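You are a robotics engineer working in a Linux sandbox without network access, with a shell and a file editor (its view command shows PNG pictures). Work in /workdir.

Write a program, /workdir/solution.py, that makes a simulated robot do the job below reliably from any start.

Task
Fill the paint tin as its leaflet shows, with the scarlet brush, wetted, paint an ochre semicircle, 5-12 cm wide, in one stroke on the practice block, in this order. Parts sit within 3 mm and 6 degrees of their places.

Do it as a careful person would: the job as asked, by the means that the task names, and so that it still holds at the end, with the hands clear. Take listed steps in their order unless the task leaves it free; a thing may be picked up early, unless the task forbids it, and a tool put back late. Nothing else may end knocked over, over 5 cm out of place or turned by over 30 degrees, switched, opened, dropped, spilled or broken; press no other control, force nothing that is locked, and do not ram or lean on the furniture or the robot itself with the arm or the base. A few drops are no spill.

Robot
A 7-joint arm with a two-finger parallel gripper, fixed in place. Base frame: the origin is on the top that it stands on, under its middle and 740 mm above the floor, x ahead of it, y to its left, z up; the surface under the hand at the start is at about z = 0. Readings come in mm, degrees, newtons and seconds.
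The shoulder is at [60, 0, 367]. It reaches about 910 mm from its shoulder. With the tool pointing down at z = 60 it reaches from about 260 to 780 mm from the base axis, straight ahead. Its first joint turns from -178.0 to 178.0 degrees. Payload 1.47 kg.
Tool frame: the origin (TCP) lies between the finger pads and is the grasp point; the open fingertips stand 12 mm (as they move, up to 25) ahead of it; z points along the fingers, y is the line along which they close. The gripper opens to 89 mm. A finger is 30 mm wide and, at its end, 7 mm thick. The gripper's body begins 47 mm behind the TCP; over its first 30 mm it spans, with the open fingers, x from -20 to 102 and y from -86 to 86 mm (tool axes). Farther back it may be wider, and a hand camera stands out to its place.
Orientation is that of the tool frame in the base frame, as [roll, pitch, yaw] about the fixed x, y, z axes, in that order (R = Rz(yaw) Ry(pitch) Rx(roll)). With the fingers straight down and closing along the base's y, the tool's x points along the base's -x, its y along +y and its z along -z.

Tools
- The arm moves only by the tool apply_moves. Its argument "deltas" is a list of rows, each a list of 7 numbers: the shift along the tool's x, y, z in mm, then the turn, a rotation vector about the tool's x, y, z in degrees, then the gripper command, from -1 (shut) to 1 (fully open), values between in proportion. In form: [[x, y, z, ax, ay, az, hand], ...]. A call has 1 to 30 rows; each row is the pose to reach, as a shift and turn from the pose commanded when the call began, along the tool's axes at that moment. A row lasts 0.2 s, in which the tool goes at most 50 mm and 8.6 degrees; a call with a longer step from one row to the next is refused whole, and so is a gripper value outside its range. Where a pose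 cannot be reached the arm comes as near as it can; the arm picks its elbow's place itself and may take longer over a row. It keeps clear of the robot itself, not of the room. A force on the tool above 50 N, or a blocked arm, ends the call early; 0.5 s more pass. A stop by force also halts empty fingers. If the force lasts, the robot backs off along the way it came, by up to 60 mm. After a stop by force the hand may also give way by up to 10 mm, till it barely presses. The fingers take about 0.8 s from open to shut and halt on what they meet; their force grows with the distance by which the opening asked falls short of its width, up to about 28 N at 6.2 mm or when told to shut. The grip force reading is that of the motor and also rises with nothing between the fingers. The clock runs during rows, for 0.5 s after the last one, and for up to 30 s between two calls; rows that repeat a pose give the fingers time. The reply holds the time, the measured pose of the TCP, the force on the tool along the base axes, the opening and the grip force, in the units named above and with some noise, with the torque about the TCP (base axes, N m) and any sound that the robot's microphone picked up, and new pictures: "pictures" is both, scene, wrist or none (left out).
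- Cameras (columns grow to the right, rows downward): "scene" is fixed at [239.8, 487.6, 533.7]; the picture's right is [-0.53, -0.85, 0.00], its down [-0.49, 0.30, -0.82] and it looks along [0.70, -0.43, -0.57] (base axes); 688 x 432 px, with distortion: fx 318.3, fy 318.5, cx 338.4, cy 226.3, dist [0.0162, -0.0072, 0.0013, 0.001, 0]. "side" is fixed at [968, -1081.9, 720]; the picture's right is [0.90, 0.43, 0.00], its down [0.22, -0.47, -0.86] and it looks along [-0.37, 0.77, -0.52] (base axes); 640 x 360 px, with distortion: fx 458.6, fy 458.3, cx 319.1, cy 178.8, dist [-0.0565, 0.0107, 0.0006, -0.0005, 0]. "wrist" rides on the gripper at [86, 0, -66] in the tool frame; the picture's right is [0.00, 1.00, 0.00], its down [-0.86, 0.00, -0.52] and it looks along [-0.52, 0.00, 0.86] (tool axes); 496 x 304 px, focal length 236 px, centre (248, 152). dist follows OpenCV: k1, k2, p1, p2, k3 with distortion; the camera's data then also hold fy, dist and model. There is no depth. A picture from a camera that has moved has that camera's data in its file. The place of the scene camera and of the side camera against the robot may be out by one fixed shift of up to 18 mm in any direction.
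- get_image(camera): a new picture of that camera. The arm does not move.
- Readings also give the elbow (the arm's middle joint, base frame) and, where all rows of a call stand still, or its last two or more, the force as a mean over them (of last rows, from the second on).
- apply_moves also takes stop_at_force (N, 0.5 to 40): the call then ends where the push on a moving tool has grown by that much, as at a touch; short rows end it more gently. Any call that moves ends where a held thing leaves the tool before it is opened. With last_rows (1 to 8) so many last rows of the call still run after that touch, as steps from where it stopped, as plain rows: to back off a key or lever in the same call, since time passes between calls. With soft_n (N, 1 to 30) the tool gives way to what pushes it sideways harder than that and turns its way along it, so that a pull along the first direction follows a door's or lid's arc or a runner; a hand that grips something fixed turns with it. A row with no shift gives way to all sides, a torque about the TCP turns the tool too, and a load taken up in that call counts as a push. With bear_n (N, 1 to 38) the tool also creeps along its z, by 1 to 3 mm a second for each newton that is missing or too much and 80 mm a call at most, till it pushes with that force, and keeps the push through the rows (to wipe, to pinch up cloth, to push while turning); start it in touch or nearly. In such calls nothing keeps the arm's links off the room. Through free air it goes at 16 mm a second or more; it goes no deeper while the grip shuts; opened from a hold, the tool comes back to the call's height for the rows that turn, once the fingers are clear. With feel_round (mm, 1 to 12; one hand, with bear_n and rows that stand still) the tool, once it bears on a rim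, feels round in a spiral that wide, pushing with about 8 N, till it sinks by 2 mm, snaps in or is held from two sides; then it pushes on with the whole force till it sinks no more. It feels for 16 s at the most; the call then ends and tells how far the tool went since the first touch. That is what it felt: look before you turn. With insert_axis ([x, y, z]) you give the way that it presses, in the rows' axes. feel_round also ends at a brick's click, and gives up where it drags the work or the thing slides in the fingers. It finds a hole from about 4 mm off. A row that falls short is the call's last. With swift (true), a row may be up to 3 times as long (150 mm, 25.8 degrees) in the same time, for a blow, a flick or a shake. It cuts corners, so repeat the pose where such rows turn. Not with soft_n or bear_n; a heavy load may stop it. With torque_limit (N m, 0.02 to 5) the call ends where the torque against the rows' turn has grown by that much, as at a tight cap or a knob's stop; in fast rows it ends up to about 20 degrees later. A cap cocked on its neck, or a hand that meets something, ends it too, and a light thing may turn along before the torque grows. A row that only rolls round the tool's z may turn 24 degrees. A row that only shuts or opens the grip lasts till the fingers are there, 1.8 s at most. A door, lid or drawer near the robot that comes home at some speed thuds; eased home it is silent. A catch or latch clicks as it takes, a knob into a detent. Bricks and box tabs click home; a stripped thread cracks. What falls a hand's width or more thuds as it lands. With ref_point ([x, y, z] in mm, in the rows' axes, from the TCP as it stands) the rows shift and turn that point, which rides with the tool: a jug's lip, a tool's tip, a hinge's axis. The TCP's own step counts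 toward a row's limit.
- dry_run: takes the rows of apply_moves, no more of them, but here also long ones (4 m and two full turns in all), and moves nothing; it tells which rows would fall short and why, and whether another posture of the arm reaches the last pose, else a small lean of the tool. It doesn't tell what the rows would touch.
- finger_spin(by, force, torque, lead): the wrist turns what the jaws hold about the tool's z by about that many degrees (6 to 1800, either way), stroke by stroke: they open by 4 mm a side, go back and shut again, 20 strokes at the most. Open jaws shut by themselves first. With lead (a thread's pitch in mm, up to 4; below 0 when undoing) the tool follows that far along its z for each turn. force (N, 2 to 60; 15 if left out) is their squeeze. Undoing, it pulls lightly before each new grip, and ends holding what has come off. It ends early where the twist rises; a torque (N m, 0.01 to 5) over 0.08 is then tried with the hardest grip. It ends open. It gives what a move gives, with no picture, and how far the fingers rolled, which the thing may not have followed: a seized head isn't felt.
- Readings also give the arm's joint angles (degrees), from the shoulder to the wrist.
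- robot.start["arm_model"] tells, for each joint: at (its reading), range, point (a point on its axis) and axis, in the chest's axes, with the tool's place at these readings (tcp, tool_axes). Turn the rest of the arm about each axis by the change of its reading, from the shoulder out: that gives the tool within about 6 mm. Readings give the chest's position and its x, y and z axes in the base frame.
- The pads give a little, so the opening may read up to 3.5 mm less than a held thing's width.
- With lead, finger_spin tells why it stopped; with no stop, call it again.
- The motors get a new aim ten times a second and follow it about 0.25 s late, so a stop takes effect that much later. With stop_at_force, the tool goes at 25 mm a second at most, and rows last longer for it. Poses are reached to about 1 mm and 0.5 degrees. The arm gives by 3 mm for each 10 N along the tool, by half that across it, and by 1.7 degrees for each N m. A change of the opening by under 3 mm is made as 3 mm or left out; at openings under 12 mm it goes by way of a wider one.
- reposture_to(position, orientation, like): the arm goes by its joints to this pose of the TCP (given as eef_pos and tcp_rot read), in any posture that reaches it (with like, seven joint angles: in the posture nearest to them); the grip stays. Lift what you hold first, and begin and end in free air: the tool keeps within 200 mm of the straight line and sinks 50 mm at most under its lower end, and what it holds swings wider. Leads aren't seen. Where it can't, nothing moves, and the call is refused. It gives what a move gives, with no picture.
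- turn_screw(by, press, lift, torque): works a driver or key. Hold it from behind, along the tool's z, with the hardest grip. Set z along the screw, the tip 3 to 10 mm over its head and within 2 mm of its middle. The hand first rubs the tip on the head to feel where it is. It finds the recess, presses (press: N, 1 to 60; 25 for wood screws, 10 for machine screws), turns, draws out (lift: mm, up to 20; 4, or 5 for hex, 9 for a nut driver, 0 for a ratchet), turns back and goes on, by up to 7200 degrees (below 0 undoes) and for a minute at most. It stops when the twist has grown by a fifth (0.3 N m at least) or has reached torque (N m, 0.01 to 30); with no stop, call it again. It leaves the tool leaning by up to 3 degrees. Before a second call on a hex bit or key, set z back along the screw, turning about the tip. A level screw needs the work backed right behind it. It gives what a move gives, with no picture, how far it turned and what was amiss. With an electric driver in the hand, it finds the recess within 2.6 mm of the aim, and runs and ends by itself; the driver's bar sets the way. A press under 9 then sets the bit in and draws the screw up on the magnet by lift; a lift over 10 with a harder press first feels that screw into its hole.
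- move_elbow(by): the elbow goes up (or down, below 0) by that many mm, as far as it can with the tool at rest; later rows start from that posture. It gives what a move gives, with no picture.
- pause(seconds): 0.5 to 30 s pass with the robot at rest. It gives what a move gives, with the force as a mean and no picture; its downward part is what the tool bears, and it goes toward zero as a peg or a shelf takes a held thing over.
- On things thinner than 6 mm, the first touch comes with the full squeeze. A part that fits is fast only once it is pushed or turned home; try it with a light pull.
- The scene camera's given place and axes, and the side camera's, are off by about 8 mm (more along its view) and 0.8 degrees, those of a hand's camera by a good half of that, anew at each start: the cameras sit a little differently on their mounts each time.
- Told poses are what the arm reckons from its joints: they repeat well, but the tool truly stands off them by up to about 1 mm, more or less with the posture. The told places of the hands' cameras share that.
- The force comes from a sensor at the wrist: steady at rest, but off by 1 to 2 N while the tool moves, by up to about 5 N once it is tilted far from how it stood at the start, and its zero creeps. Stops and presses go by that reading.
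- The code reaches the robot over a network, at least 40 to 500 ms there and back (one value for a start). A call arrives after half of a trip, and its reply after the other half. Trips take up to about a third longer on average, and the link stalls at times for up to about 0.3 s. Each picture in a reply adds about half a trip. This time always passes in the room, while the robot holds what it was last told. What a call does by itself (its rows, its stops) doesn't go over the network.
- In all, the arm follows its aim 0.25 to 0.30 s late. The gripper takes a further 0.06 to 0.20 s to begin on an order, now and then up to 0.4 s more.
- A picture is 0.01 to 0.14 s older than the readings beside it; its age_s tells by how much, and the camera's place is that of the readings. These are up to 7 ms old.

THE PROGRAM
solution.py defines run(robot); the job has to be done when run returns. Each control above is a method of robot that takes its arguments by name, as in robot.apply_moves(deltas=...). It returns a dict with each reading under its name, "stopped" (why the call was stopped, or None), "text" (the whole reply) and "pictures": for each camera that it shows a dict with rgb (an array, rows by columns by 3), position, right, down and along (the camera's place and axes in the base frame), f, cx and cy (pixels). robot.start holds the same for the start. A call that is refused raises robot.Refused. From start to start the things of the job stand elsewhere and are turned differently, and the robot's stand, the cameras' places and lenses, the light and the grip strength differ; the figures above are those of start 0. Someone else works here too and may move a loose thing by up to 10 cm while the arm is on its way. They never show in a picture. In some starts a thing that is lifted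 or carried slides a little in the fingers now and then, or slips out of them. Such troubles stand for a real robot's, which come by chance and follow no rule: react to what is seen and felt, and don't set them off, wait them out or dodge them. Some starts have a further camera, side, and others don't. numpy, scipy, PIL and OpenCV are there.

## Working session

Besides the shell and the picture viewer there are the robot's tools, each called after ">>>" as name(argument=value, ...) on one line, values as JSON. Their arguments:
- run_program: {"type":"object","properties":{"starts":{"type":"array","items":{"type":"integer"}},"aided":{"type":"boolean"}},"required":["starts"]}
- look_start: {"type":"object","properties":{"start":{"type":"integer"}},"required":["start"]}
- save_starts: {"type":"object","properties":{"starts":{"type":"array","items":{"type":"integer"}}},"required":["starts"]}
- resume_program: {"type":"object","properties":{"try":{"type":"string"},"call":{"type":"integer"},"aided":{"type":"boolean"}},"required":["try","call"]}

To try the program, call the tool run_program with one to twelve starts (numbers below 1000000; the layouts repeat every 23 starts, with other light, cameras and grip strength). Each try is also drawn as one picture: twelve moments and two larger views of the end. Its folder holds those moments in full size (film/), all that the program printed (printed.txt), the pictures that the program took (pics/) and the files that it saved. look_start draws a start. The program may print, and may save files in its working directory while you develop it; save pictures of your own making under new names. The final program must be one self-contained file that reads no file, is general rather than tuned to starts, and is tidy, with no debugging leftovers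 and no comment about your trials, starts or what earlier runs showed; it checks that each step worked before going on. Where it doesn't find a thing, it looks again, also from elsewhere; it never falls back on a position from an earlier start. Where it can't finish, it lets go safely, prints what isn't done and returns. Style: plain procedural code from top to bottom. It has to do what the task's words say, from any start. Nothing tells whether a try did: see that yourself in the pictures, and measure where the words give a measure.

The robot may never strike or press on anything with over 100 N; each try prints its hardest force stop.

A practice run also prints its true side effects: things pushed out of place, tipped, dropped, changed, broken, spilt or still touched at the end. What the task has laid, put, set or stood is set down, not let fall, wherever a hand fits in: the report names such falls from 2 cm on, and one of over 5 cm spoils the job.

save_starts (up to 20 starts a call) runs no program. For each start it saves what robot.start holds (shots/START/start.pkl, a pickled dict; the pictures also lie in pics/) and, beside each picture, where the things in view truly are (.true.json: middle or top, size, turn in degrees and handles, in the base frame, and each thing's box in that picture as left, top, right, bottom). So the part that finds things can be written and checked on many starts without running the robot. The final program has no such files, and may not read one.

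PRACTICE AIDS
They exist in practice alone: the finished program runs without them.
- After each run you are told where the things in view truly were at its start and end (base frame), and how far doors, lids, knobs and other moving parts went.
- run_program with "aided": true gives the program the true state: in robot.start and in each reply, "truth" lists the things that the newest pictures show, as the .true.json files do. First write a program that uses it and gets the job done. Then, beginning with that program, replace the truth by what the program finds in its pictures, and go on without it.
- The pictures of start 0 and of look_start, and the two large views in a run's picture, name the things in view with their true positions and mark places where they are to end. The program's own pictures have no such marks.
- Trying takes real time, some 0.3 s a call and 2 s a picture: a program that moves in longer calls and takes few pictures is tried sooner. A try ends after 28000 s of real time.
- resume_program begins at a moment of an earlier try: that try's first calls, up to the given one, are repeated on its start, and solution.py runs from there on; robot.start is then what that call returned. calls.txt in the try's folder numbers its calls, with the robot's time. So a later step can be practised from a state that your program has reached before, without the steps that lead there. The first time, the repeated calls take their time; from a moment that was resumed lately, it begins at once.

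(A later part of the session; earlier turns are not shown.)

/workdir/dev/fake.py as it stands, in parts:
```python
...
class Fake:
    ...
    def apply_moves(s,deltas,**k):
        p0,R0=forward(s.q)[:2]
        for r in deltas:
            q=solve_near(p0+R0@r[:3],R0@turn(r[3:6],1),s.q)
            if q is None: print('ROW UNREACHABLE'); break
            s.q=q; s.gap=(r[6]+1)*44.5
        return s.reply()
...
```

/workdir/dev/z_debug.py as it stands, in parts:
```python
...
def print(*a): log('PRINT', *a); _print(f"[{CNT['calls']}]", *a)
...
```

```bash
cd /workdir && sed -n '430,560p' runs/078_start124/calls.txt | cut -c1-200; ls runs/078_start124/pics | tail -60
```

```text
430 889.5 s reposture_to
431 890.5 s apply_moves
432 892.9 s reposture_to
433 893.9 s apply_moves
434 896.4 s reposture_to
435 898.1 s apply_moves
436 911.3 s apply_moves
437 913.5 s reposture_to
438 915.7 s reposture_to
439 916.6 s apply_moves
440 918.4 s apply_moves
441 920.7 s apply_moves
442 922.3 s apply_moves
443 923.9 s apply_moves
444 925.8 s reposture_to
445 928.0 s reposture_to
446 929.7 s reposture_to
447 931.1 s reposture_to
448 932.9 s reposture_to
449 935.8 s apply_moves
450 939.8 s apply_moves
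451 941.6 s apply_moves
452 943.4 s reposture_to
453 945.2 s reposture_to
454 950.4 s apply_moves
455 955.4 s apply_moves
456 957.7 s apply_moves
457 962.9 s apply_moves
458 967.9 s apply_moves
459 972.9 s apply_moves
460 977.8 s apply_moves
461 980.6 s apply_moves
462 985.8 s apply_moves
463 990.8 s apply_moves
464 995.7 s apply_moves
465 1000.7 s apply_moves
466 1005.7 s apply_moves
467 1009.6 s apply_moves
468 1011.6 s reposture_to
469 1012.8 s apply_moves
470 1015.9 s apply_moves
471 1018.2 s pause
472 1020.4 s apply_moves
473 1022.9 s reposture_to
474 1025.2 s reposture_to
475 1026.2 s apply_moves
476 1029.5 s reposture_to
477 1030.5 s apply_moves
478 1031.8 s apply_moves
479 1036.8 s apply_moves
480 1038.1 s pause
481 1039.5 s apply_moves
482 1041.3 s reposture_to
483 1043.6 s reposture_to
484 1045.9 s reposture_to
485 1048.1 s reposture_to
486 1050.2 s reposture_to
487 1051.6 s reposture_to
488 1052.7 s apply_moves
489 1059.5 s apply_moves
490 1065.7 s apply_moves
491 1067.7 s apply_moves
492 1069.8 s apply_moves
493 1071.4 s reposture_to
494 1072.8 s reposture_to
495 1073.8 s apply_moves
496 1076.1 s reposture_to
497 1077.1 s apply_moves
498 1079.5 s reposture_to
499 1080.5 s apply_moves
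500 1093.8 s apply_moves
501 1096.0 s reposture_to
502 1098.2 s reposture_to
503 1099.1 s apply_moves
504 1100.8 s apply_moves
505 1103.2 s apply_moves
506 1105.2 s apply_moves
507 1106.8 s apply_moves
508 1108.6 s reposture_to
509 1110.0 s reposture_to
510 1111.7 s reposture_to
511 1114.0 s reposture_to
512 1115.8 s reposture_to
513 1118.7 s apply_moves
514 1122.7 s apply_moves
515 1124.4 s apply_moves
516 1126.2 s reposture_to
517 1128.0 s reposture_to
518 1133.2 s apply_moves
519 1138.2 s apply_moves
520 1140.5 s apply_moves
521 1145.8 s apply_moves
522 1150.7 s apply_moves
523 1155.7 s apply_moves
524 1160.6 s apply_moves
525 1163.4 s apply_moves
526 1168.7 s apply_moves
527 1173.6 s apply_moves
528 1178.6 s apply_moves
529 1183.6 s apply_moves
530 1188.5 s apply_moves
531 1192.5 s apply_moves
532 1197.7 s apply_moves
533 1202.9 s apply_moves
534 1207.9 s apply_moves
535 1212.8 s apply_moves
536 1217.8 s apply_moves
537 1222.7 s apply_moves
538 1224.3 s apply_moves
539 1225.5 s apply_moves
540 1228.7 s apply_moves
541 1230.9 s pause
542 1233.1 s apply_moves
543 1235.0 s reposture_to
544 1236.9 s reposture_to
545 1238.8 s reposture_to
546 1239.7 s apply_moves
547 1243.0 s reposture_to
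548 1243.9 s apply_moves
549 1245.2 s apply_moves
550 1250.0 s apply_moves
551 1251.2 s pause
552 1252.6 s apply_moves
553 1253.7 s reposture_to
554 1255.2 s reposture_to
555 1256.5 s reposture_to
556 1257.9 s reposture_to
557 1259.5 s reposture_to
558 1260.6 s reposture_to
559 1261.8 s apply_moves
560 1268.6 s apply_moves
488_wrist.json
488_wrist.png
490_wrist.json
490_wrist.png
492_wrist.json
492_wrist.png
497_wrist.json
497_wrist.png
538_wrist.json
538_wrist.png
540_wrist.json
540_wrist.png
559_wrist.json
559_wrist.png
561_wrist.json
561_wrist.png
563_wrist.json
563_wrist.png
567_wrist.json
567_wrist.png
616_wrist.json
616_wrist.png
618_wrist.json
618_wrist.png
637_wrist.json
637_wrist.png
639_wrist.json
639_wrist.png
641_wrist.json
641_wrist.png
645_wrist.json
645_wrist.png
678_wrist.json
678_wrist.png
680_wrist.json
680_wrist.png
698_wrist.json
698_wrist.png
700_wrist.json
700_wrist.png
702_wrist.json
702_wrist.png
707_wrist.json
707_wrist.png
739_wrist.json
739_wrist.png
741_wrist.json
741_wrist.png
759_wrist.json
759_wrist.png
761_wrist.json
761_wrist.png
763_wrist.json
763_wrist.png
767_wrist.json
767_wrist.png
799_wrist.json
799_wrist.png
801_wrist.json
801_wrist.png
```

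```bash
cd /workdir && cat dev/p/b_arm.py; cat dev/p/y_main.py
```

```text
# ---------------------------------------------------------------- arm model

def learn_arm(start):
    model, chest = start["arm_model"], np.array(start["chest position"])
    S["arm"] = {"at": np.array(model["at"]), "range": np.array(model["range"]),
                "point": np.array(model["point"]) + chest,
                "axis": np.array([unit(a) for a in model["axis"]]),
                "tcp": np.array(model["tcp"]) + chest,
                "tool": Rotation.from_matrix(np.array(model["tool_axes"]).T).as_matrix()}
    S["shoulder"] = S["arm"]["point"][1]


def forward(q):
    """The tool's position and rotation, and each joint's point and axis."""
    arm, R, t = S["arm"], np.eye(3), np.zeros(3)
    points, axes = np.empty((7, 3)), np.empty((7, 3))
    for i in range(7):
        points[i], axes[i] = R @ arm["point"][i] + t, R @ arm["axis"][i]
        R = R @ turn(arm["axis"][i], q[i] - arm["at"][i])
        t = points[i] - R @ arm["point"][i]
    return R @ arm["tcp"] + t, R @ arm["tool"], points, axes


def solve_near(p, R, seed, tidy=False):
    """Joint angles for a pose, from a seed; tidy also brings the elbow over the arm's plane."""
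    q, weight = np.array(seed, float), np.array([0, 0, 1, 0, 0.25, 0, 0])
    for step in range(45):
        here, axes_now, points, axes = forward(q)
        error = np.r_[p - here, 200 * cv2.Rodrigues(R @ axes_now.T)[0].ravel()]
        miss = np.linalg.norm(error)
        if miss < 0.2 and (not tidy or step > 10):
            return q
        if step > 20 and miss > 15:
            return None
        J = np.r_[np.cross(axes, here - points).T, 200 * axes.T]
        change = np.degrees(J.T @ np.linalg.solve(J @ J.T + 16 * np.eye(6), error))
        if tidy and step < 14:
            null = np.linalg.svd(J)[2][-1]
            change -= null * np.clip(0.7 * (null @ (weight * q)) / (null @ (weight * null) + 0.02), -10, 10)
        q += change * min(1.0, 25 / max(np.abs(change).max(), 1e-9))
    return None


def within_limits(q, margin=4.0):
    low, high = S["arm"]["range"].T
    return q is not None and np.all(q > low + margin) and np.all(q < high - margin) and q[3] > 28


def postures(p, R):
    """The elbow-up postures that reach a pose, the plainest first."""
    wrist = p - 247 * R[:, 2] - S["shoulder"]
    if np.linalg.norm(wrist) > 715:
        return []
    found, steep = [], R[2, 2] < -0.9
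    for fifth, sixth in ((0, 30 * steep), (90, 60), (-90, 60)):
        if steep and any(abs(q[2]) < 15 for q in found):
            break
        q = np.array([heading(wrist), 25, 0, 120, fifth, sixth, 0.0])
        M = forward(q)[1].T @ R
        q[6] = np.degrees(np.arctan2(M[1, 0] - M[0, 1], M[0, 0] + M[1, 1]))
        q = solve_near(p, R, q, tidy=True)
        if q is not None:
            q[::2] = wrap(q[::2])
            if within_limits(q) and abs(q[2]) < 60 and all(np.abs(q - k).max() > 15 for k in found):
                found.append(q)
    return sorted(found, key=awkwardness)


def awkwardness(q):
    return (0.3 * abs(q[2]) + 0.15 * abs(q[4]) + max(0, 55 - q[3]) + 2 * max(0, q[3] - 170)
            + 0.5 * max(0, abs(q[2]) - 25) + max(0, abs(q[6]) - 150) + max(0, abs(q[4]) - 150) + max(0, -q[5] - 75))


# ---------------------------------------------------------------- obstacles

def add_box(name, pose, half, margin=1.0):
    S["boxes"][name] = (np.array(pose[0], float), np.array(pose[1], float), np.array(half, float), margin)
    S["packed"] = {}


def drop_box(name):
    S["boxes"].pop(name, None)
    S["packed"] = {}


def box_between(name, frame, low, high, margin=1.0):
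    low, high = np.array(low, float), np.array(high, float)
    add_box(name, (to_base(frame, (low + high) / 2), frame[1]), (high - low) / 2, margin)


def room_around(balls, ignore=()):
    """The least free distance between balls (x, y, z, radius) and the known obstacles."""
    key = tuple(ignore)
    if key not in S["packed"]:
        kept = [box for name, box in S["boxes"].items() if name not in ignore]
        S["packed"][key] = [np.array(column) for column in zip(*kept)]
    centre, axes, half, margin = S["packed"][key]
    over = np.abs((balls[None, :, :3] - centre[:, None]) @ axes) - half[:, None]
    distance = np.linalg.norm(np.maximum(over, 0), axis=2) + np.minimum(over.max(axis=2), 0)
    return float((distance - balls[:, 3] - margin[:, None]).min())


def hand_balls(gap):
    """Balls in the tool frame that cover the hand at an opening."""
    key = round(gap)
    if key not in S["hands"]:
        tip, half = tip_ahead(key), key / 2
        side = [[x, half + y, tip - z, 0] for x in (-15, -7.5, 0, 7.5, 15)
                for y, z in ((0, 0), (7, 0), (0, 7), (7, 7), (0, 16), (13, 16), (13, 30), (0, 30))]
        side += [[x, half + 8, tip - 48, 12] for x in (-8, 8)]
        side += [[0, half * 0.85 + 26, tip - 60, 13], [0, half * 0.72 + 43, tip - 78, 14]]
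        side += [[x, y, -49, 3] for x in (-23, 23) for y in (0, 25, 49)]
        side += [[0, 26, -74, 29], [0, 22, -106, 35], [0, 16, -136, 40]]
        middle = [[91, 0, -83, 24], [60, 0, -108, 14], [-42, 0, -102, 30],
                  [0, 0, -172, 52], [0, 0, -215, 46], [0, 0, -255, 48]]
        S["hands"][key] = np.r_[side, np.array(side) * [1, -1, 1, 1], middle]
    return S["hands"][key]


def hand_room(p, R, gap, ignore=(), load=None):
    balls = hand_balls(gap) if load is None else np.r_[hand_balls(gap), load]
    return room_around(np.c_[balls[:, :3] @ R.T + p, balls[:, 3]], ignore)


def arm_room(points):
    along = np.linspace(0, 1, 5)[:, None]
    return room_around(np.c_[points[5] + along * (points[3] - points[5]), [68, 78, 72, 72, 80]], ("column",))


def posture_room(q, gap, ignore=(), load=None):
    p, R, points, _ = forward(q)
    return min(hand_room(p, R, gap, ignore, load), arm_room(points))


def posture_for(p, R, gap, ignore=(), load=None, room=0.0):
    """A posture for the pose in which hand and arm are free, or None."""
    if hand_room(p, R, gap, ignore, load) >= room:
        for q in postures(p, R):
            if arm_room(forward(q)[2]) >= 0:
                return q
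    return None


def follow_poses(q, poses, gap, ignore=(), load=None, room=0.0, margin=2.0):
    """The posture after passing through the poses from q, or None if one is blocked or out of reach."""
    for p, R in poses:
        q = solve_near(p, R, q)
        if not within_limits(q, margin) or posture_room(q, gap, ignore, load) < room:
            return None
    return q


def stand_obstacles():
    base = flat_pose(0, 0, 0)
    box_between("table", base, [-2000, -2000, -100], [2000, 2000, 0])
    box_between("stand", base, [-141, -132, 67], [141, 219, 101], 4)
    box_between("foot", base, [-100, -100, 0], [100, 110, 70], 4)
    box_between("column", base, [-15, -75, 100], [135, 75, 470], 8)
    box_between("post", base, [-135, 140, 100], [-65, 210, 900], 8)


# ---------------------------------------------------------------- moving

def command(name, **arguments):
    try:
        reply = getattr(S["robot"], name)(**arguments)
    except S["robot"].Refused as refusal:
        raise Trouble(f"{name} was refused: {refusal}")
    S["now"] = reply
    return reply


def tool_pose():
    now = S["now"]
    return np.array(now["eef_pos"], float), Rotation.from_euler("xyz", now["tcp_rot"], degrees=True).as_matrix()


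def joints():
    return np.array(S["now"]["joint angles"], float)


def opening():
    return float(S["now"]["finger_gap"])


def run_rows(poses, **options):
    """One call through the poses; tells whether something stopped it."""
    here, axes = tool_pose()
    rows = [[float(v) for v in (*(axes.T @ (p - here)), *rotation_vector(axes.T @ R), S["grip"])]
            for p, R in poses]
    return bool(command("apply_moves", deltas=rows, **options)["stopped"])


def move_to(p, R=None, step=30.0, **options):
    """Move straight to a pose; tells whether something stopped the move."""
    while True:
        here, axes = tool_pose()
        spin = rotation_vector(axes.T @ (axes if R is None else R))
        count = int(max(1, np.ceil(np.linalg.norm(p - here) / step), np.ceil(np.linalg.norm(spin) / 7)))
        parts = [i / count for i in range(1, min(count, 29) + 1)]
        poses = [(here + (p - here) * t, axes @ turn(spin, t)) for t in parts + parts[-1:]]
        stopped = run_rows(poses, **options)
        if stopped or count <= 29:
            return stopped


def move_by(shift, step=30.0, **options):
    return move_to(tool_pose()[0] + shift, None, step, **options)


def set_opening(gap):
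    S["grip"] = float(np.clip(gap / 44.5 - 1, -1, 1))
    run_rows([tool_pose()] * 2)


def way_is_free(route, gap, load):
    """Whether the straight joint moves through the postures keep off all obstacles."""
    first, last = (posture_room(q, gap, (), load) for q in (route[0], route[-1]))
    start, end = forward(route[0])[0], forward(route[-1])[0]
    for a, b in zip(route, route[1:]):
        count = int(np.ceil(np.abs((b - a) * [3, 3, 2, 2, 1, 1, 0.5]).max() / 4)) + 1
        for t in np.arange(1, count + 1) / count:
            q = a + t * (b - a)
            p = forward(q)[0]
            need = min(7, first - 1 + 0.1 * np.linalg.norm(p - start), last - 1 + 0.1 * np.linalg.norm(p - end))
            if posture_room(q, gap, (), load) < need:
                return False
    return True


def plan_way(begin, goal, gap, load):
    """Postures from begin to goal, over the lowest of several arches that is free."""
    start, end = forward(begin)[0], forward(goal)[0]
    count = int(np.ceil(np.abs((goal - begin) * [1 / 30, 1 / 25, 1 / 45, 1 / 40, 1 / 60, 1 / 45, 1 / 165]).max()))
    for lift, pull in ((0, 0), (20, 0), (45, 0), (45, 70), (90, 0), (90, 90), (160, 60), (160, 170), (240, 220)):
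        parts = [i / count for i in range(1, count)]
        route = [begin]
        for t in ([0] + parts + [1] if lift else parts):
            q = begin + t * (goal - begin)
            p, R = forward(q)[:2]
            outward = (p - S["shoulder"]) * [1, 1, 0]
            p = p - unit(outward) * np.clip(np.linalg.norm(outward) - 330, -pull, pull)
            p[2] = start[2] + t * (end[2] - start[2]) + lift
            route.append(solve_near(p, R, q))
        route.append(goal)
        if all(within_limits(q, 1) for q in route[1:]) and way_is_free(route, gap, load):
            return route[1:]
    return None


def swing_to(q):
    """Go by the joints to a posture, or in rows along the same way if that is refused; True if it was stopped."""
    p, R = forward(q)[:2]
    try:
        return bool(command("reposture_to", position=p.tolist(), like=q.tolist(),
                            orientation=Rotation.from_matrix(R).as_euler("xyz", degrees=True).tolist())["stopped"])
    except Trouble:
        begin = joints()
        count = int(np.abs(q - begin) @ [3, 3, 2, 2, 1, 1, 1] / 7) + 3
        way = [forward(begin + t * (q - begin))[:2] for t in np.linspace(0, 1, count)]
        for first in range(0, count, 20):
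            poses = way[first:first + 20]
            if run_rows(poses + poses[-1:]) or np.linalg.norm(tool_pose()[0] - poses[-1][0]) > 5:
                return True
        return False


def find_way(begin, goal, gap, load):
    """A free way between two postures, if need be through an upright one, or None."""
    route = plan_way(begin, goal, gap, load)
    for part in (0.5, 0, 1):
        if route is None:
            first, *_, last = begin + part * (goal - begin)
            upright = np.array([first, 0, 0, 130, 0, 50, last])
            legs = plan_way(begin, upright, gap, load), plan_way(upright, goal, gap, load)
            route = None if None in legs else legs[0] + legs[1]
    return route


def travel_if_free(goal):
    """Go through free air to a posture, with whatever is held: False if there is no way, or no posture."""
    route = None if goal is None else find_way(joints(), goal, opening(), S["load"])
    for q in route or ():
        if swing_to(q):
            raise Trouble(f"the arm stopped on its way ({S['now']['stopped'] or 'it fell short'})")
    return route is not None


def travel(goal):
    if not travel_if_free(goal):
        raise Trouble("no free way")


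def effort(q):
    return awkwardness(q) + 0.12 * np.abs((q - joints()) * [1, 1, 1, 1, 1, 1, 0.6]).max()


# ---------------------------------------------------------------- the job

def begin(robot):
    S.clear()
    S.update({"robot": robot, "now": robot.start, "grip": 1.0, "load": None, "held": None, "way out": None,
              "boxes": {}, "packed": {}, "hands": {}, "mount": np.zeros(6), "edges": pan_edges(),
              "seated": set(), "pans": [], "failed grips": [], "figures": {}, "numbers": itertools.count(),
              "chance": np.random.default_rng(0)})
    learn_arm(robot.start)
    stand_obstacles()


def get_bearings():
    """Find the tin, settle the camera's mounting on it, and go over the bench round it."""
    set_tin(find_tin())
    room_obstacles()
    set_tin(calibrate(S["tin"]))
    room_obstacles()
    S["survey"] = views = survey(300)
    S["white"] = white_balance(views)
    find_mat(views)
    for name in THINGS:
        frame = S["tin"][0] * [1, 1, 0], S["tin"][1]
        pose = locate_thing(name, views, frame, 450) or locate_thing(name, survey(240), frame, 450)
        if pose is None:
            raise Trouble(f"the {name} was not found")
        set_thing(name, pose)
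    for name in RESTS:
        note_rests(name)
    S["tube level"], S["brush home"] = TUBE_LEVEL, S["brush"]
    keep_above(CLUTTER_TOP)
    examine_spots(loose_spots(views), lambda: len(S["pans"]) == len(NAMES))
    return True


def stand_clear():
    withdraw()
    for height in (150, 80, 40):
        p, R = tool_pose()
        q = follow_poses(joints(), [(p + UP * height * t, R) for t in (0.3, 0.6, 1)], opening(), ("clutter",))
        if q is not None:
            move_by(UP * height)
            return


def run(robot):
    begin(robot)
    steps = [("finding the things", get_bearings, 2)]
    steps += [(f"the {name} pan", fill_well, 16, i) for i, name in enumerate(NAMES)]
    steps += [("the tube", stow_tube, 12), ("the semicircle", paint, 6), ("putting the brush back", put_brush_away, 4)]
    for done, (_, *step) in enumerate(steps):
        if not keep_trying(*step):
            print("Not done: " + ", ".join(name for name, *_ in steps[done:]))
            break
    else:
        print("The tin is filled and the semicircle is painted.")
    try:
        if S["held"] is not None:
            recover()
        stand_clear()
    except Trouble as trouble:
        print(f"The hand could not be moved clear: {trouble}")
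```

```bash
cd /workdir && ls runs/078_start124/pics | grep png | awk -F_ '$1>380' | tr '\n' ' '; sed -n '360,431p' runs/078_start124/calls.txt | tr '\n' ';'; ls dev/*.py | tr '\n' ' '; cat dev/build.sh
```

```text
391_wrist.png 393_wrist.png 395_wrist.png 399_wrist.png 406_wrist.png 413_wrist.png 417_wrist.png 419_wrist.png 421_wrist.png 425_wrist.png 467_wrist.png 469_wrist.png 488_wrist.png 490_wrist.png 492_wrist.png 497_wrist.png 538_wrist.png 540_wrist.png 559_wrist.png 561_wrist.png 563_wrist.png 567_wrist.png 616_wrist.png 618_wrist.png 637_wrist.png 639_wrist.png 641_wrist.png 645_wrist.png 678_wrist.png 680_wrist.png 698_wrist.png 700_wrist.png 702_wrist.png 707_wrist.png 739_wrist.png 741_wrist.png 759_wrist.png 761_wrist.png 763_wrist.png 767_wrist.png 799_wrist.png 801_wrist.png 360 698.5 s apply_moves;361 699.8 s apply_moves;362 701.4 s apply_moves;363 702.4 s apply_moves;364 704.7 s reposture_to;365 706.6 s reposture_to;366 708.4 s reposture_to;367 709.4 s apply_moves;368 711.7 s reposture_to;369 712.7 s apply_moves;370 714.4 s reposture_to;371 715.4 s apply_moves;372 727.6 s apply_moves;373 729.8 s reposture_to;374 732.0 s reposture_to;375 732.9 s apply_moves;376 734.7 s apply_moves;377 737.0 s apply_moves;378 738.6 s apply_moves;379 740.1 s apply_moves;380 742.0 s reposture_to;381 743.5 s reposture_to;382 745.3 s reposture_to;383 747.5 s reposture_to;384 749.4 s reposture_to;385 752.3 s apply_moves;386 756.2 s apply_moves;387 758.0 s apply_moves;388 760.0 s reposture_to;389 761.8 s reposture_to;390 767.1 s apply_moves;391 772.1 s apply_moves;392 774.4 s apply_moves;393 779.7 s apply_moves;394 784.6 s apply_moves;395 789.6 s apply_moves;396 794.5 s apply_moves;397 797.3 s apply_moves;398 802.6 s apply_moves;399 807.5 s apply_moves;400 812.5 s apply_moves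;401 817.5 s apply_moves;402 822.4 s apply_moves;403 826.2 s apply_moves;404 828.2 s reposture_to;405 829.4 s apply_moves;406 832.6 s apply_moves;407 834.8 s pause;408 837.0 s apply_moves;409 839.5 s reposture_to;410 841.8 s reposture_to;411 842.8 s apply_moves;412 846.3 s reposture_to;413 847.3 s apply_moves;414 848.6 s apply_moves;415 853.6 s apply_moves;416 854.9 s pause;417 856.2 s apply_moves;418 858.1 s reposture_to;419 860.4 s reposture_to;420 862.7 s reposture_to;421 864.8 s reposture_to;422 867.0 s reposture_to;423 868.4 s reposture_to;424 869.5 s apply_moves;425 876.3 s apply_moves;426 882.3 s apply_moves;427 884.3 s apply_moves;428 886.5 s apply_moves;429 888.1 s reposture_to;430 889.5 s reposture_to;431 890.5 s apply_moves;dev/cal.py dev/crops.py dev/e1.py dev/e2.py dev/e3.py dev/e4.py dev/e5.py dev/e6.py dev/e7.py dev/e_tube.py dev/ed.py dev/fake.py dev/geo.py dev/h_paint_clutch.py dev/h_paint_stop.py dev/kin.py dev/lay.py dev/lay2.py dev/lib0.py dev/mont.py dev/moved.py dev/new_tube.py dev/off.py dev/rect.py dev/rev.py dev/review.py dev/show.py dev/sol_v1.py dev/sol_v2.py dev/sol_v3.py dev/sol_v4.py dev/sol_v5.py dev/sol_v6.py dev/t1.py dev/t10.py dev/t11.py dev/t12.py dev/t13.py dev/t14.py dev/t15.py dev/t16.py dev/t17.py dev/t18.py dev/t19.py dev/t2.py dev/t20.py dev/t21.py dev/t22.py dev/t23.py dev/t24.py dev/t25.py dev/t26.py dev/t27.py dev/t28.py dev/t29.py dev/t3.py dev/t30.py dev/t31.py dev/t32.py dev/t33.py dev/t34.py dev/t35.py dev/t36.py dev/t37.py dev/t38.py dev/t39.py dev/t4.py dev/t40.py dev/t41.py dev/t42.py dev/t43.py dev/t44.py dev/t45.py dev/t46.py dev/t47.py dev/t48.py dev/t49.py dev/t5.py dev/t50.py dev/t51.py dev/t52.py dev/t53.py dev/t54.py dev/t55.py dev/t56.py dev/t57.py dev/t58.py dev/t6.py dev/t7.py dev/t70.py dev/t71.py dev/t72.py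 dev/t73.py dev/t74.py dev/t75.py dev/t76.py dev/t77.py dev/t78.py dev/t79.py dev/t8.py dev/t80.py dev/t81.py dev/t82.py dev/t83.py dev/t84.py dev/t85.py dev/t86.py dev/t87.py dev/t88.py dev/t89.py dev/t9.py dev/t90.py dev/tr.py dev/tr2.py dev/z_debug.py dev/z_e.py dev/z_e2.py dev/z_first.py dev/z_paint.py dev/z_r2.py dev/z_r3.py dev/z_r4.py dev/z_r5.py dev/z_res.py dev/z_x.py #!/bin/bash
cd /workdir; cat dev/p/[a-y]_*.py "$@" > solution.py; python3 -m py_compile solution.py; wc -l solution.py
```

```bash
cd /workdir && cat dev/mont.py | head -30; python3 - <<'E'
import cv2, numpy as np
ids=[417,419,421,425,467,469,538,540,678,680,799,801]
ims=[]
for i in ids:
    im=cv2.imread(f'runs/078_start124/pics/{i}_wrist.png'); cv2.putText(im,str(i),(5,20),0,0.7,(255,0,0),2); ims.append(im)
cv2.imwrite('v/a.png',np.vstack([np.hstack(ims[k:k+3]) for k in range(0,12,3)]))
E
grep -n "def touch_down" -A28 solution.py; grep -n "def find_tin_again" -A20 solution.py; grep -n "def keep_trying" -A30 solution.py; grep -n "def recover" -A30 solution.py
```

```text
import pickle,cv2,numpy as np,sys
def load(i): return pickle.load(open(f'/workdir/shots/{i}/start.pkl','rb'))
if __name__=='__main__':
    for name,rng in (('a',range(0,6)),('b',range(6,12)),('c',range(12,18)),('d',range(18,23))):
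        ims=[]
        for i in rng:
            s=load(i); im=s['pictures']['scene']['rgb'][:,:,::-1].copy()
            im=cv2.resize(im,(688,432))
            cv2.putText(im,str(i),(5,25),0,0.8,(0,0,255),2); ims.append(im)
        while len(ims)<6: ims.append(np.zeros_like(ims[0]))
        cv2.imwrite(f'v/scene_{name}.png',np.vstack([np.hstack(ims[k:k+2]) for k in (0,2,4)]))
    for i in range(23):
        s=load(i)
        print(i,s['eef_pos'],s['tcp_rot'],{c:(p['rgb'].shape[:2],round(p['f']),np.round(p['position']).tolist(), 'dist' in p) for c,p in s['pictures'].items()})
1399:def touch_down(p, R, force, beyond=4.0):
1400-    """Lower what is held towards a pose until it touches: how far above the pose that was."""
1401-    move_to(np.array([p[0], p[1], tool_pose()[0][2]]), R)
1402-    move_to(p - beyond * UP, R, 1.5, stop_at_force=force)
1403-    check_hold()
1404-    return tool_pose()[0][2] - p[2]
1405-
1406-
1407-def let_go(gap):
1408-    set_opening(gap)
1409-    S["load"] = S["held"] = None
1410-    withdraw()
1411-
1412-
1413-def carry_to(reach):
1414-    if reach is None:
1415-        raise Trouble("the place cannot be reached")
1416-    travel(reach["hover"])
1417-    S["way out"] = reach["tool"][0] + reach["lift"]
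1418-    check_hold()
1419-
1420-
1421-def free_places(clearance):
1422-    """Level places on the mat or in front of it, with room round them and in easy reach, nearest first."""
1423-    here, places = tool_pose()[0], []
1424-    for place in to_base(S["mat"], grid_points(np.arange(-360, 361, 20), np.arange(-280, 141, 20), (0,))):
1425-        above = np.array([[*place[:2], 18, clearance], [*place[:2], 140, 115]])
1426-        if (320 < np.linalg.norm((place - S["shoulder"])[:2]) < 600
1427-                and room_around(above, ("table", "mat", "clutter")) > 0
761:def find_tin_again():
762-    for slant in (None, S["tin"][1] @ [0, 0.5, -1]):
763-        view = look_at(to_base(S["tin"], [0, 50, TRAY_TOP]), 300, slant)
764-        fit = tin_in_view(view, S["tin"], 130, range(-44, 45, 4))
765-        if fit is not None:
766-            return set_tin(fit[0])
767-    return set_tin(find_tin())
768-
769-
770-def check_tin(view):
771-    """Measure the tin anew on a close picture; if it is not where it was, find it again and say so."""
772-    fit = fit_flat(view, S["tin"], tin_marks, (4, 2, 2), 0.5)
773-    if fit is None or np.linalg.norm(fit[0][0] - S["tin"][0]) > 5:
774-        find_tin_again()
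775-        return False
776-    set_tin(fit[0])
777-    return True
778-
779-
780-# ---------------------------------------------------------------- the bench
781-
1482:def keep_trying(step, tries, *arguments):
1483-    """Repeat a step until it reports that it is done, or the same trouble keeps coming back."""
1484-    troubles = []
1485-    for _ in range(tries):
1486-        try:
1487-            if S["held"] is None and step(*arguments):
1488-                return True
1489-            if S["held"] is not None:
1490-                recover()
1491-        except Trouble as trouble:
1492-            print(f"Trying again: {trouble}")
1493-            recover()
1494-            troubles.append(str(trouble))
1495-            if troubles.count(troubles[-1]) == 6:
1496-                break
1497-    return False
1498-
1499-
1500-# ---------------------------------------------------------------- filling the tin
1501-
1502-def pan_width(side):
1503-    return 2 * PAN[int(side % 180 == 0)]
1504-
1505-
1506-def grip_on_pan(pose, grip):
1507-    """The tool's pose on a pan.
1508-
1509-    A grip is (side, tilt, skew, aside, depth). Side 0 or 180 takes the pan by its ends and 90 or 270
1510-    by its long sides. With a skew the pads meet these faces at an angle, and set the pan straight as
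1511-    they shut. Aside and depth place the fingertips from the pan's middle, along the tool's x and z.
1512-    """
1458:def recover():
1459-    """After a step that failed: back off, and set down or let go of what is in the fingers."""
1460-    try:
1461-        command("pause", seconds=0.5)
1462-        lost = S["load"] is not None and opening() < S["width"] - 3
1463-        was_held, place = S["held"], tool_pose()[0]
1464-        if lost:
1465-            S["load"] = S["held"] = None
1466-        withdraw()
1467-        if S["held"] == "pan":
1468-            examine(set_aside(S["laying tilt"]))
1469-        elif S["held"] == "tube":
1470-            lay_tube_aside()
1471-        elif S["held"] == "brush":
1472-            return_brush()
1473-        else:
1474-            set_opening(50)
1475-            if lost and was_held == "pan":
1476-                find_tin_again()
1477-                look_round(place)
1478-    except Trouble as trouble:
1479-        print(f"While backing off: {trouble}")
1480-
1481-
1482-def keep_trying(step, tries, *arguments):
1483-    """Repeat a step until it reports that it is done, or the same trouble keeps coming back."""
1484-    troubles = []
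1485-    for _ in range(tries):
1486-        try:
1487-            if S["held"] is None and step(*arguments):
1488-                return True
```

View /workdir/v/a.png

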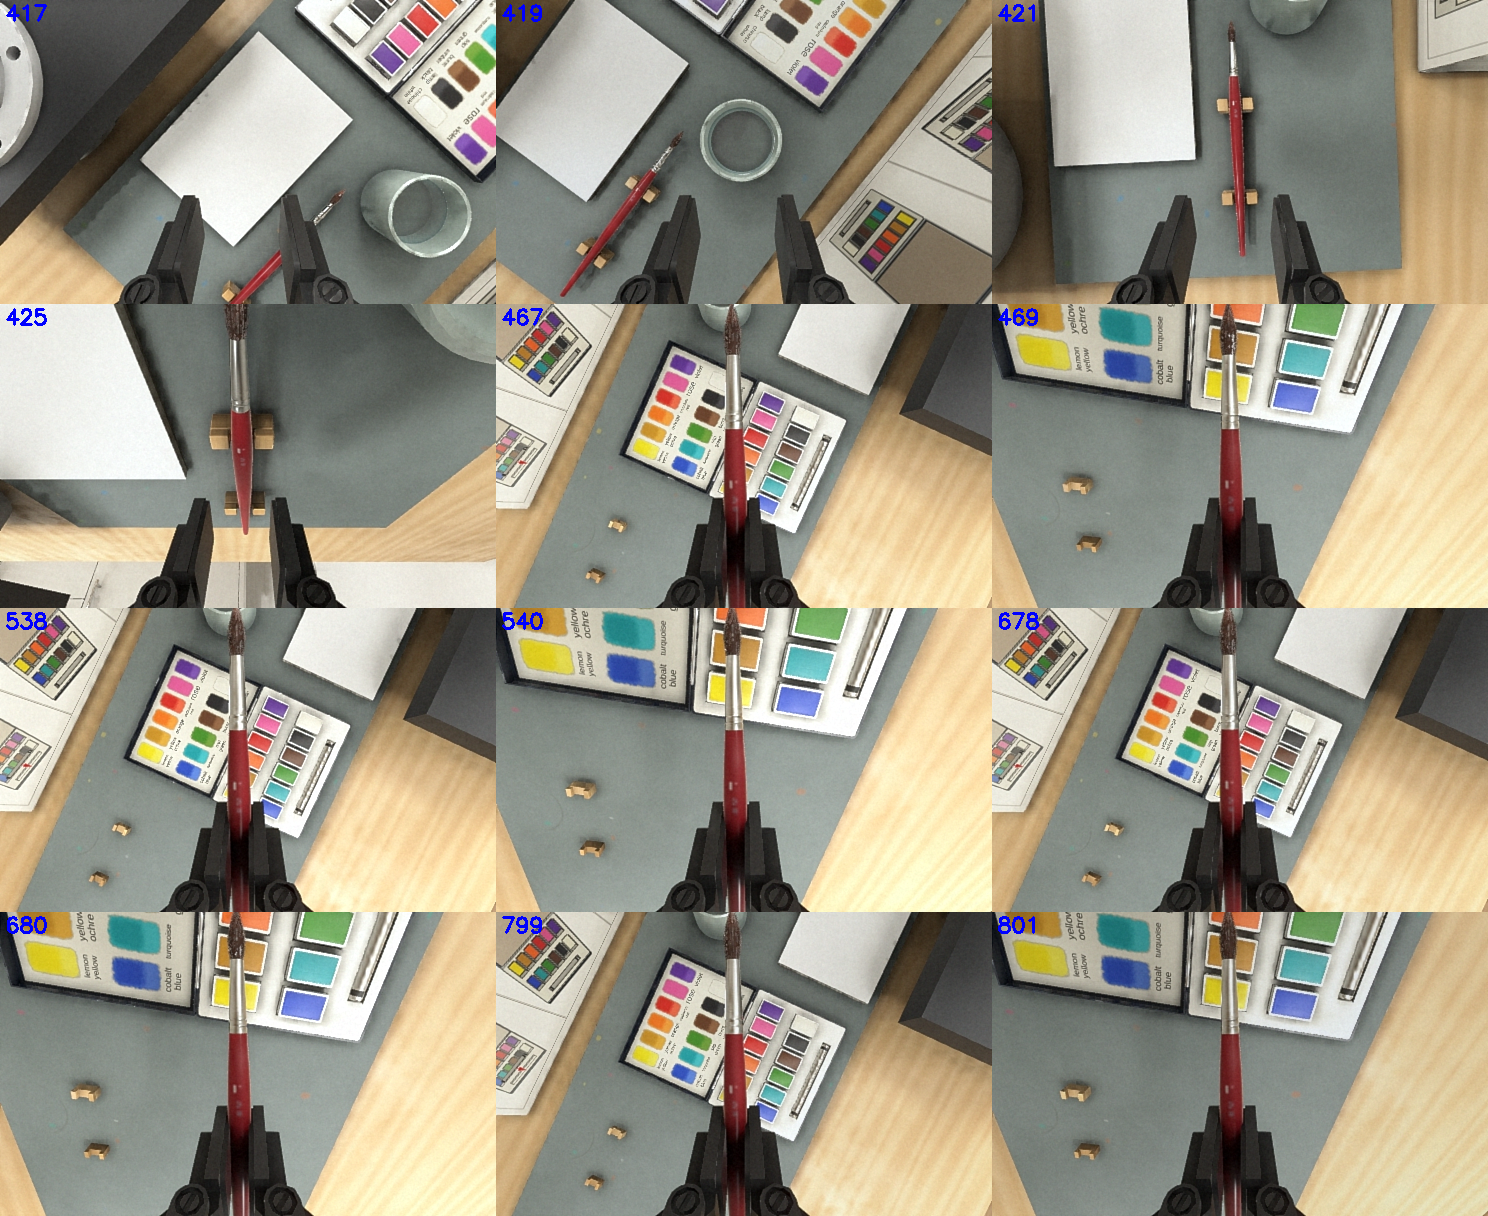

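```bash
cd /workdir; grep -n "^HOVER\|^RUB_FEED\|^STROKE_FEED\|^FERRULE_END\|^BRUSH_GRIP\|^TUFT\|^PAN \|^WELL_FLOOR\|^LAST_SLOPE" -A0 solution.py; sed -n 1,75p dev/p/a_head.py; cat > solution.py <<'E'
import numpy as np
from scipy.spatial.transform import Rotation
def run(robot):
    r = robot.start
    print(r["text"][:900])
    for k in range(24):
        R = Rotation.from_euler("xyz", r["tcp_rot"], degrees=True).as_matrix()
        d = R.T @ np.array([0, 0, -2.0])
        row = [*map(float, d), 0, 0, 0, -1]
        r = robot.apply_moves(deltas=[row, row, row], pictures="wrist" if k % 6 == 5 else "none")
        print(k, np.round(r["eef_pos"], 1), np.round(r["tcp_rot"], 1), r["wrist_force"], r["ft_torque"], r["stopped"], np.round(r["joint angles"]))
E
cat dev/z_res.py | head -40
```

```text
42:TUFT, FERRULE_END, BRUSH_GRIP = 10.0, 46.0, 98.0
43:RUB_FEED, STROKE_FEED, LAST_SLOPE = 6.0, 64.0, 19.0
"""Fill the paint tin as its leaflet shows, then paint an ochre semicircle on the practice block.

Lengths are in mm and angles in degrees. A pose is a pair (position, rotation matrix) in the base
frame. The tin's own frame has x along the rows of wells and y towards the open lid.
"""
import itertools

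import cv2
import numpy as np
from scipy.ndimage import binary_fill_holes, distance_transform_edt, gaussian_filter1d
from scipy.optimize import least_squares
from scipy.spatial.transform import Rotation

# The leaflet's order: the row by the hinge from left to right, then the front row, then the tube.
NAMES = ["lemon yellow", "yellow ochre", "orange", "cadmium red", "rose", "violet",
         "cobalt blue", "turquoise", "sap green", "burnt umber", "lamp black", "chinese white"]
COLOURS = np.array([[235, 215, 30], [190, 140, 45], [238, 110, 20], [210, 35, 30], [225, 90, 160],
                    [95, 45, 150], [35, 70, 185], [25, 150, 155], [60, 135, 35], [100, 58, 35],
                    [35, 35, 38], [235, 235, 228]], float)
HUES = np.array([60, 38, 20, 0, -45, -105, -129, -175, 108])
OCHRE, UMBER, BLACK, WHITE = 1, 9, 10, 11
EDGE_CONTRAST = 1.2
MAT_GREY = (105, 113, 110)

# Sizes of the things. Heights count from the table top.
MAT_TOP, TRAY_TOP, WELL_FLOOR, CHART_TOP, PAPER_TOP, CUP_TOP = 12.0, 21.0, 16.0, 14.0, 20.0, 62.0
TRAY = np.array([79.15, 60.05])
TIN_PARTS = {"tray": ((-81, -62), (81, 71, TRAY_TOP)), "lid": ((-81, 62), (81, 188, CHART_TOP + 0.5)),
             "left rim": ((-81, 62), (-74, 188, TRAY_TOP)), "right rim": ((74, 62), (81, 188, TRAY_TOP)),
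             "far rim": ((-81, 179), (81, 188, TRAY_TOP))}
WELLS = np.array([[-59.5 + 23.8 * i, y] for y in (36.0, -10.0) for i in range(6)])
SWATCHES = np.array([[-59.7 + 23.9 * i, y, CHART_TOP] for y in (160.2, 105.0) for i in range(6)])
GROOVE = np.array([0.0, -46.5])
PAN, PAINT, LETTERING, STRIPE = np.array([9.5, 15.0, 5.5]), (8.2, 13.7), 2.0, -2.2
BLOCK = np.array([85.0, 62.5])
CUP_RADIUS, TUBE_LEVEL, BRUSH_LEVEL = 33.0, 24.0, 27.0
TUBE_RADIUS, BAND, GROOVE_LEVEL, TUBE_LIKENESS = 4.5, 45.0, 20.5, 40.0
RESTS = {"tube": ((-35.5, 35.5), (4.5, 10, 12.5)), "brush": ((-31, 49), (6, 15, 14))}
BENCH_LOW, BENCH_HIGH, LEAFLET_LEAN = (-450, -310), (450, 290), 25.0

# Places on the brush, from its tip; the angles by which it pivots in the fingers; the figure it paints.
TUFT, FERRULE_END, BRUSH_GRIP = 10.0, 46.0, 98.0
RUB_FEED, STROKE_FEED, LAST_SLOPE = 6.0, 64.0, 19.0
FIGURE_RADIUS, FIGURE_PLACES = 30.0, [(-40, -28), (40, -28), (-40, 28), (40, 28)]

# The hand: its camera, and how far the fingertips stand ahead of the TCP at each opening.
CAMERA_AT = np.array([86.0, 0.0, -66.0])
CAMERA_AXES = Rotation.from_matrix([[0, -0.8557, -0.5175], [1, 0, 0], [0, -0.5175, 0.8557]]).as_matrix()
TIP_GAPS, TIP_AHEAD = [0, 9, 19, 30, 40, 50, 70, 89], [24.5, 25.2, 25.3, 25.0, 24.1, 22.9, 19.0, 12.0]
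UP = np.array([0.0, 0.0, 1.0])

# Things are carried with their lowest point at HOVER, over everything but the cup.
CLUTTER_TOP, HOVER = 35.0, 46.0

S = {}


class Trouble(Exception):
    """A step did not work out; the caller may look again and retry."""


# ---------------------------------------------------------------- geometry

def turn(axis, degrees):
    return cv2.Rodrigues(np.asarray(axis, float) * np.radians(degrees))[0]


def about_x(degrees):
    return turn([1, 0, 0], degrees)


def about_y(degrees):
    return turn([0, 1, 0], degrees)



def restore(robot, d, hold):
    D = pickle.load(open(f'/workdir/runs/{d}/dbg.pkl', 'rb')); S.clear(); S.update(D['S'])
    S.update({'robot': robot, 'now': robot.start, 'packed': {}, 'numbers': itertools.count(100), 'grip': -1.0, 'held': 'brush', 'width': 9.6, 'way out': None})
    drop_box('brush'); keep_brush(hold)
def show_block():
    v = look_at(S['block'][0] + UP * 20, 200)
    g = level_grid(S['block'], -BLOCK, BLOCK, PAPER_TOP, 0.33)
    cv2.imwrite('blk.png', seen_at(v, g)[0][:, :, ::-1].astype('u1'))
```

>>> resume_program(try="078_start124", call=414)

```text
start 124: the program ran to its end; ended at 881 s after 24 calls; force stops 0; side effects: none; picture: runs/079_start124/film.png
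truly, at the start (base frame, mm): studio paint tin middle [230.0, 310.0, 17.0], turned -90.0 degrees; lemon yellow whole pan middle [154.0, 492.0, 18.0], turned -86.0 degrees; yellow ochre whole pan middle [205.0, 689.0, 18.0], turned -49.0 degrees; orange whole pan middle [452.0, 306.0, 18.0], turned -17.0 degrees; cadmium red whole pan middle [343.0, 601.0, 18.0], turned -24.0 degrees; rose whole pan middle [131.0, 641.0, 12.0], turned -126.0 degrees; violet whole pan middle [251.0, 442.0, 18.0], turned -94.0 degrees; cobalt blue whole pan middle [301.0, 680.0, 18.0], turned -172.0 degrees; turquoise whole pan middle [86.0, 504.0, 6.0], turned -45.0 degrees; sap green whole pan middle [219.0, 524.0, 18.0], turned -83.0 degrees; burnt umber whole pan middle [256.0, 672.0, 18.0], turned 4.0 degrees; lamp black whole pan middle [245.0, 608.0, 18.0], turned -112.0 degrees; chinese white whole pan middle [429.0, 519.0, 18.0], turned -16.0 degrees; travel brush tube middle [381.0, 510.0, 24.0], turned -90.0 degrees; scarlet brush middle [320.0, 35.0, 27.0], turned 90.0 degrees; practice block middle [220.0, 105.0, 16.0], turned -90.0 degrees
truly, at the end (base frame, mm): studio paint tin middle [229.0, 310.0, 17.0], turned -90.0 degrees; lemon yellow whole pan middle [265.0, 369.0, 22.0], turned -90.0 degrees; yellow ochre whole pan middle [265.0, 345.0, 22.0], turned -90.0 degrees; orange whole pan middle [265.0, 322.0, 22.0], turned -90.0 degrees; cadmium red whole pan middle [265.0, 298.0, 22.0], turned 90.0 degrees; rose whole pan middle [265.0, 274.0, 22.0], turned -90.0 degrees; violet whole pan middle [265.0, 251.0, 22.0], turned 90.0 degrees; cobalt blue whole pan middle [219.0, 369.0, 22.0], turned 90.0 degrees; turquoise whole pan middle [219.0, 345.0, 22.0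], turned -90.0 degrees; sap green whole pan middle [219.0, 321.0, 22.0], turned -90.0 degrees; burnt umber whole pan middle [219.0, 297.0, 22.0], turned 90.0 degrees; lamp black whole pan middle [219.0, 274.0, 22.0], turned 91.0 degrees; chinese white whole pan middle [219.0, 251.0, 22.0], turned -89.0 degrees; travel brush tube middle [184.0, 310.0, 21.0], turned -90.0 degrees; scarlet brush middle [251.0, 425.0, 60.0], turned 103.0 degrees; practice block middle [220.0, 105.0, 16.0], turned -90.0 degrees
4, -0.1] [0.05, 0.05, 0.01] None [ 66.  24.   0. 125.  -5.  35. 150.]
4 [250.6 425.5 105.8] [179.9  -4.9 -79.7] [0.2, -0.4, -0.1] [0.05, 0.03, 0.01] None [ 66.  24.   0. 125.  -5.  35. 150.]
5 [250.5 425.7 104.5] [179.9  -4.9 -79.7] [0.2, -0.4, -0.2] [0.06, 0.02, 0.01] None [ 66.  24.   0. 125.  -5.  35. 150.]
6 [250.5 425.4 102.5] [179.9  -4.9 -79.7] [0.3, -0.3, -0.1] [0.03, 0.04, 0.01] None [ 66.  25.   0. 125.  -5.  34. 150.]
7 [250.5 425.6 100.7] [179.9  -4.9 -79.7] [0.3, -0.3, -0.2] [0.04, 0.05, 0.01] None [ 66.  25.   0. 125.  -5.  34. 150.]
8 [250.6 425.7  98.4] [179.9  -4.9 -79.7] [0.2, -0.3, -0.1] [0.03, 0.03, 0.01] None [ 67.  25.   0. 125.  -5.  34. 150.]
9 [250.7 425.6  96. ] [179.9  -4.9 -79.7] [0.2, -0.4, -0.2] [0.04, 0.03, 0.01] None [ 67.  26.   0. 125.  -5.  34. 151.]
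10 [250.5 425.8  93.9] [179.9  -4.9 -79.7] [0.3, -0.4, -0.1] [0.06, 0.03, 0.01] None [ 67.  26.   0. 125.  -5.  33. 151.]
11 [250.6 425.6  91.9] [179.9  -4.9 -79.7] [0.3, -0.5, -0.1] [0.07, 0.04, 0.01] None [ 67.  26.   0. 125.  -5.  33. 151.]
12 [250.5 425.5  89.9] [179.9  -4.9 -79.7] [0.3, -0.3, -0.2] [0.04, 0.04, 0.0] None [ 67.  26.   0. 125.  -5.  33. 151.]
13 [250.7 425.9  88.3] [179.9  -4.9 -79.7] [0.4, -0.4, -0.2] [0.06, 0.05, 0.0] None [ 67.  27.   0. 125.  -5.  32. 151.]
14 [250.4 425.8  86.4] [179.9  -4.9 -79.7] [0.2, -0.3, -0.3] [0.03, 0.03, 0.01] None [ 67.  27.   0. 125.  -5.  32. 151.]
15 [250.6 426.   84.2] [179.9  -4.9 -79.7] [0.2, -0.2, -0.3] [0.02, 0.03, 0.01] None [ 67.  27.  -0. 125.  -5.  32. 151.]
16 [250.5 426.   81.9] [179.9  -4.9 -79.7] [0.3, -0.4, -0.3] [0.05, 0.04, 0.01] None [ 67.  28.  -0. 125.  -5.  32. 151.]
17 [250.5 425.9  80. ] [179.9  -4.9 -79.7] [0.3, -0.3, -0.2] [0.03, 0.04, 0.01] None [ 67.  28.  -0. 125.  -5.  31. 151.]
18 [250.6 426.1  77.8] [179.9  -4.9 -79.7] [0.1, -0.4, -0.1] [0.05, 0.01, 0.01] None [ 67.  28.  -0. 125.  -5.  31. 151.]
19 [250.6 425.8  75.8] [179.9  -4.9 -79.7] [0.3, -0.1, 0.0] [0.02, 0.05, 0.0] None [ 67.  29.  -0. 125.  -5.  31. 151.]
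20 [250.5 426.   74.3] [179.9  -4.9 -79.7] [0.2, -0.3, -0.4] [0.03, 0.03, 0.01] None [ 67.  29.  -0. 125.  -5.  31. 151.]
21 [250.5 426.4  72.1] [179.9  -4.9 -79.7] [0.3, -0.5, -0.1] [0.07, 0.04, 0.01] None [ 67.  29.  -0. 125.  -5.  30. 151.]
22 [250.6 426.2  69.9] [179.9  -4.9 -79.7] [0.2, -0.3, -0.2] [0.04, 0.03, 0.01] None [ 67.  30.  -0. 125.  -5.  30. 151.]
23 [250.7 426.3  68. ] [179.9  -4.9 -79.7] [0.3, -0.4, -0.3] [0.05, 0.04, 0.01] None [ 67.  30.  -0. 125.  -5.  30. 151.]
```

```bash
cd /workdir; head -c 1800 runs/079_start124/printed.txt; ls runs/079_start124/pics runs/079_start124/film
```

```text
time: 847.7
eef_pos: [250.5, 425.5, 116.1]
tcp_rot: [179.9, -5.0, -79.7]
wrist_force: [0.3, -0.4, -0.3]
ft_torque: [0.06, 0.04, 0.01]
finger_gap: 9.7
grasp_force: 27.5
joint angles: [66.5, 22.6, 0.2, 125.4, -4.7, 36.3, 150.3]
elbow: [123.9, 147.9, 616.8]
joints allow a turn about the tool's z of: [50.0, -360.0]
chest position: [-0.0, -0.1, 367.0]
chest axes: [[1.0, 0.0, 0.0], [0.0, 1.0, 0.0], [0.0, 0.0, 1.0]]
0 [250.8 425.4 114. ] [179.9  -4.9 -79.8] [0.3, -0.6, -0.2] [0.07, 0.05, 0.01] None [ 66.  23.   0. 125.  -5.  36. 150.]
1 [250.7 425.5 112.2] [179.9  -4.9 -79.7] [0.3, -0.4, -0.2] [0.05, 0.04, 0.01] None [ 66.  23.   0. 125.  -5.  36. 150.]
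2 [250.6 425.4 109.8] [179.9  -4.9 -79.7] [0.4, -0.5, 0.0] [0.06, 0.05, 0.01] None [ 66.  24.   0. 125.  -5.  35. 150.]
3 [250.6 425.4 108.2] [179.9  -4.9 -79.7] [0.4, -0.4, -0.1] [0.05, 0.05, 0.01] None [ 66.  24.   0. 125.  -5.  35. 150.]
4 [250.6 425.5 105.8] [179.9  -4.9 -79.7] [0.2, -0.4, -0.1] [0.05, 0.03, 0.01] None [ 66.  24.   0. 125.  -5.  35. 150.]
5 [250.5 425.7 104.5] [179.9  -4.9 -79.7] [0.2, -0.4, -0.2] [0.06, 0.02, 0.01] None [ 66.  24.   0. 125.  -5.  35. 150.]
6 [250.5 425.4 102.5] [179.9  -4.9 -79.7] [0.3, -0.3, -0.1] [0.03, 0.04, 0.01] None [ 66.  25.   0. 125.  -5.  34. 150.]
7 [250.5 425.6 100.7] [179.9  -4.9 -79.7] [0.3, -0.3, -0.2] [0.04, 0.05, 0.01] None [ 66.  25.   0. 125.  -5.  34. 150.]
8 [250.6 425.7  98.4] [179.9  -4.9 -79.7] [0.2, -0.3, -0.1] [0.03, 0.03, 0.01] None [ 67.  25.   0. 125.  -5.  34. 150.]
9 [250.7 425.6  96. ] [179.9  -4.9 -79.7] [0.2, -0.4, -0.2] [0.04, 0.03, 0.01] None [ 67.  26.   0. 125.  -5.  34. 151.]
10 [250.5 425.8  93.9] [179.9  -4.9 -79.7] [0.3, -0.4, -0.1] [0.06, 0.03, 0.01] None [ 67.  26.   0. 125.  -5.  33. 151.]
11 [250.6 425.6  91.9] [179.9  -4.9 -79.7] [0.3, -0.5, -runs/079_start124/film:
00_0s.png
01_38s.png
02_78s.png
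03_102s.png
04_155s.png
05_217s.png
06_299s.png
07_415s.png
08_569s.png
09_666s.png
10_779s.png
11_881s.png

runs/079_start124/pics:
474_wrist.json
474_wrist.png
480_wrist.json
480_wrist.png
487_wrist.json
487_wrist.png
493_wrist.json
493_wrist.png
```

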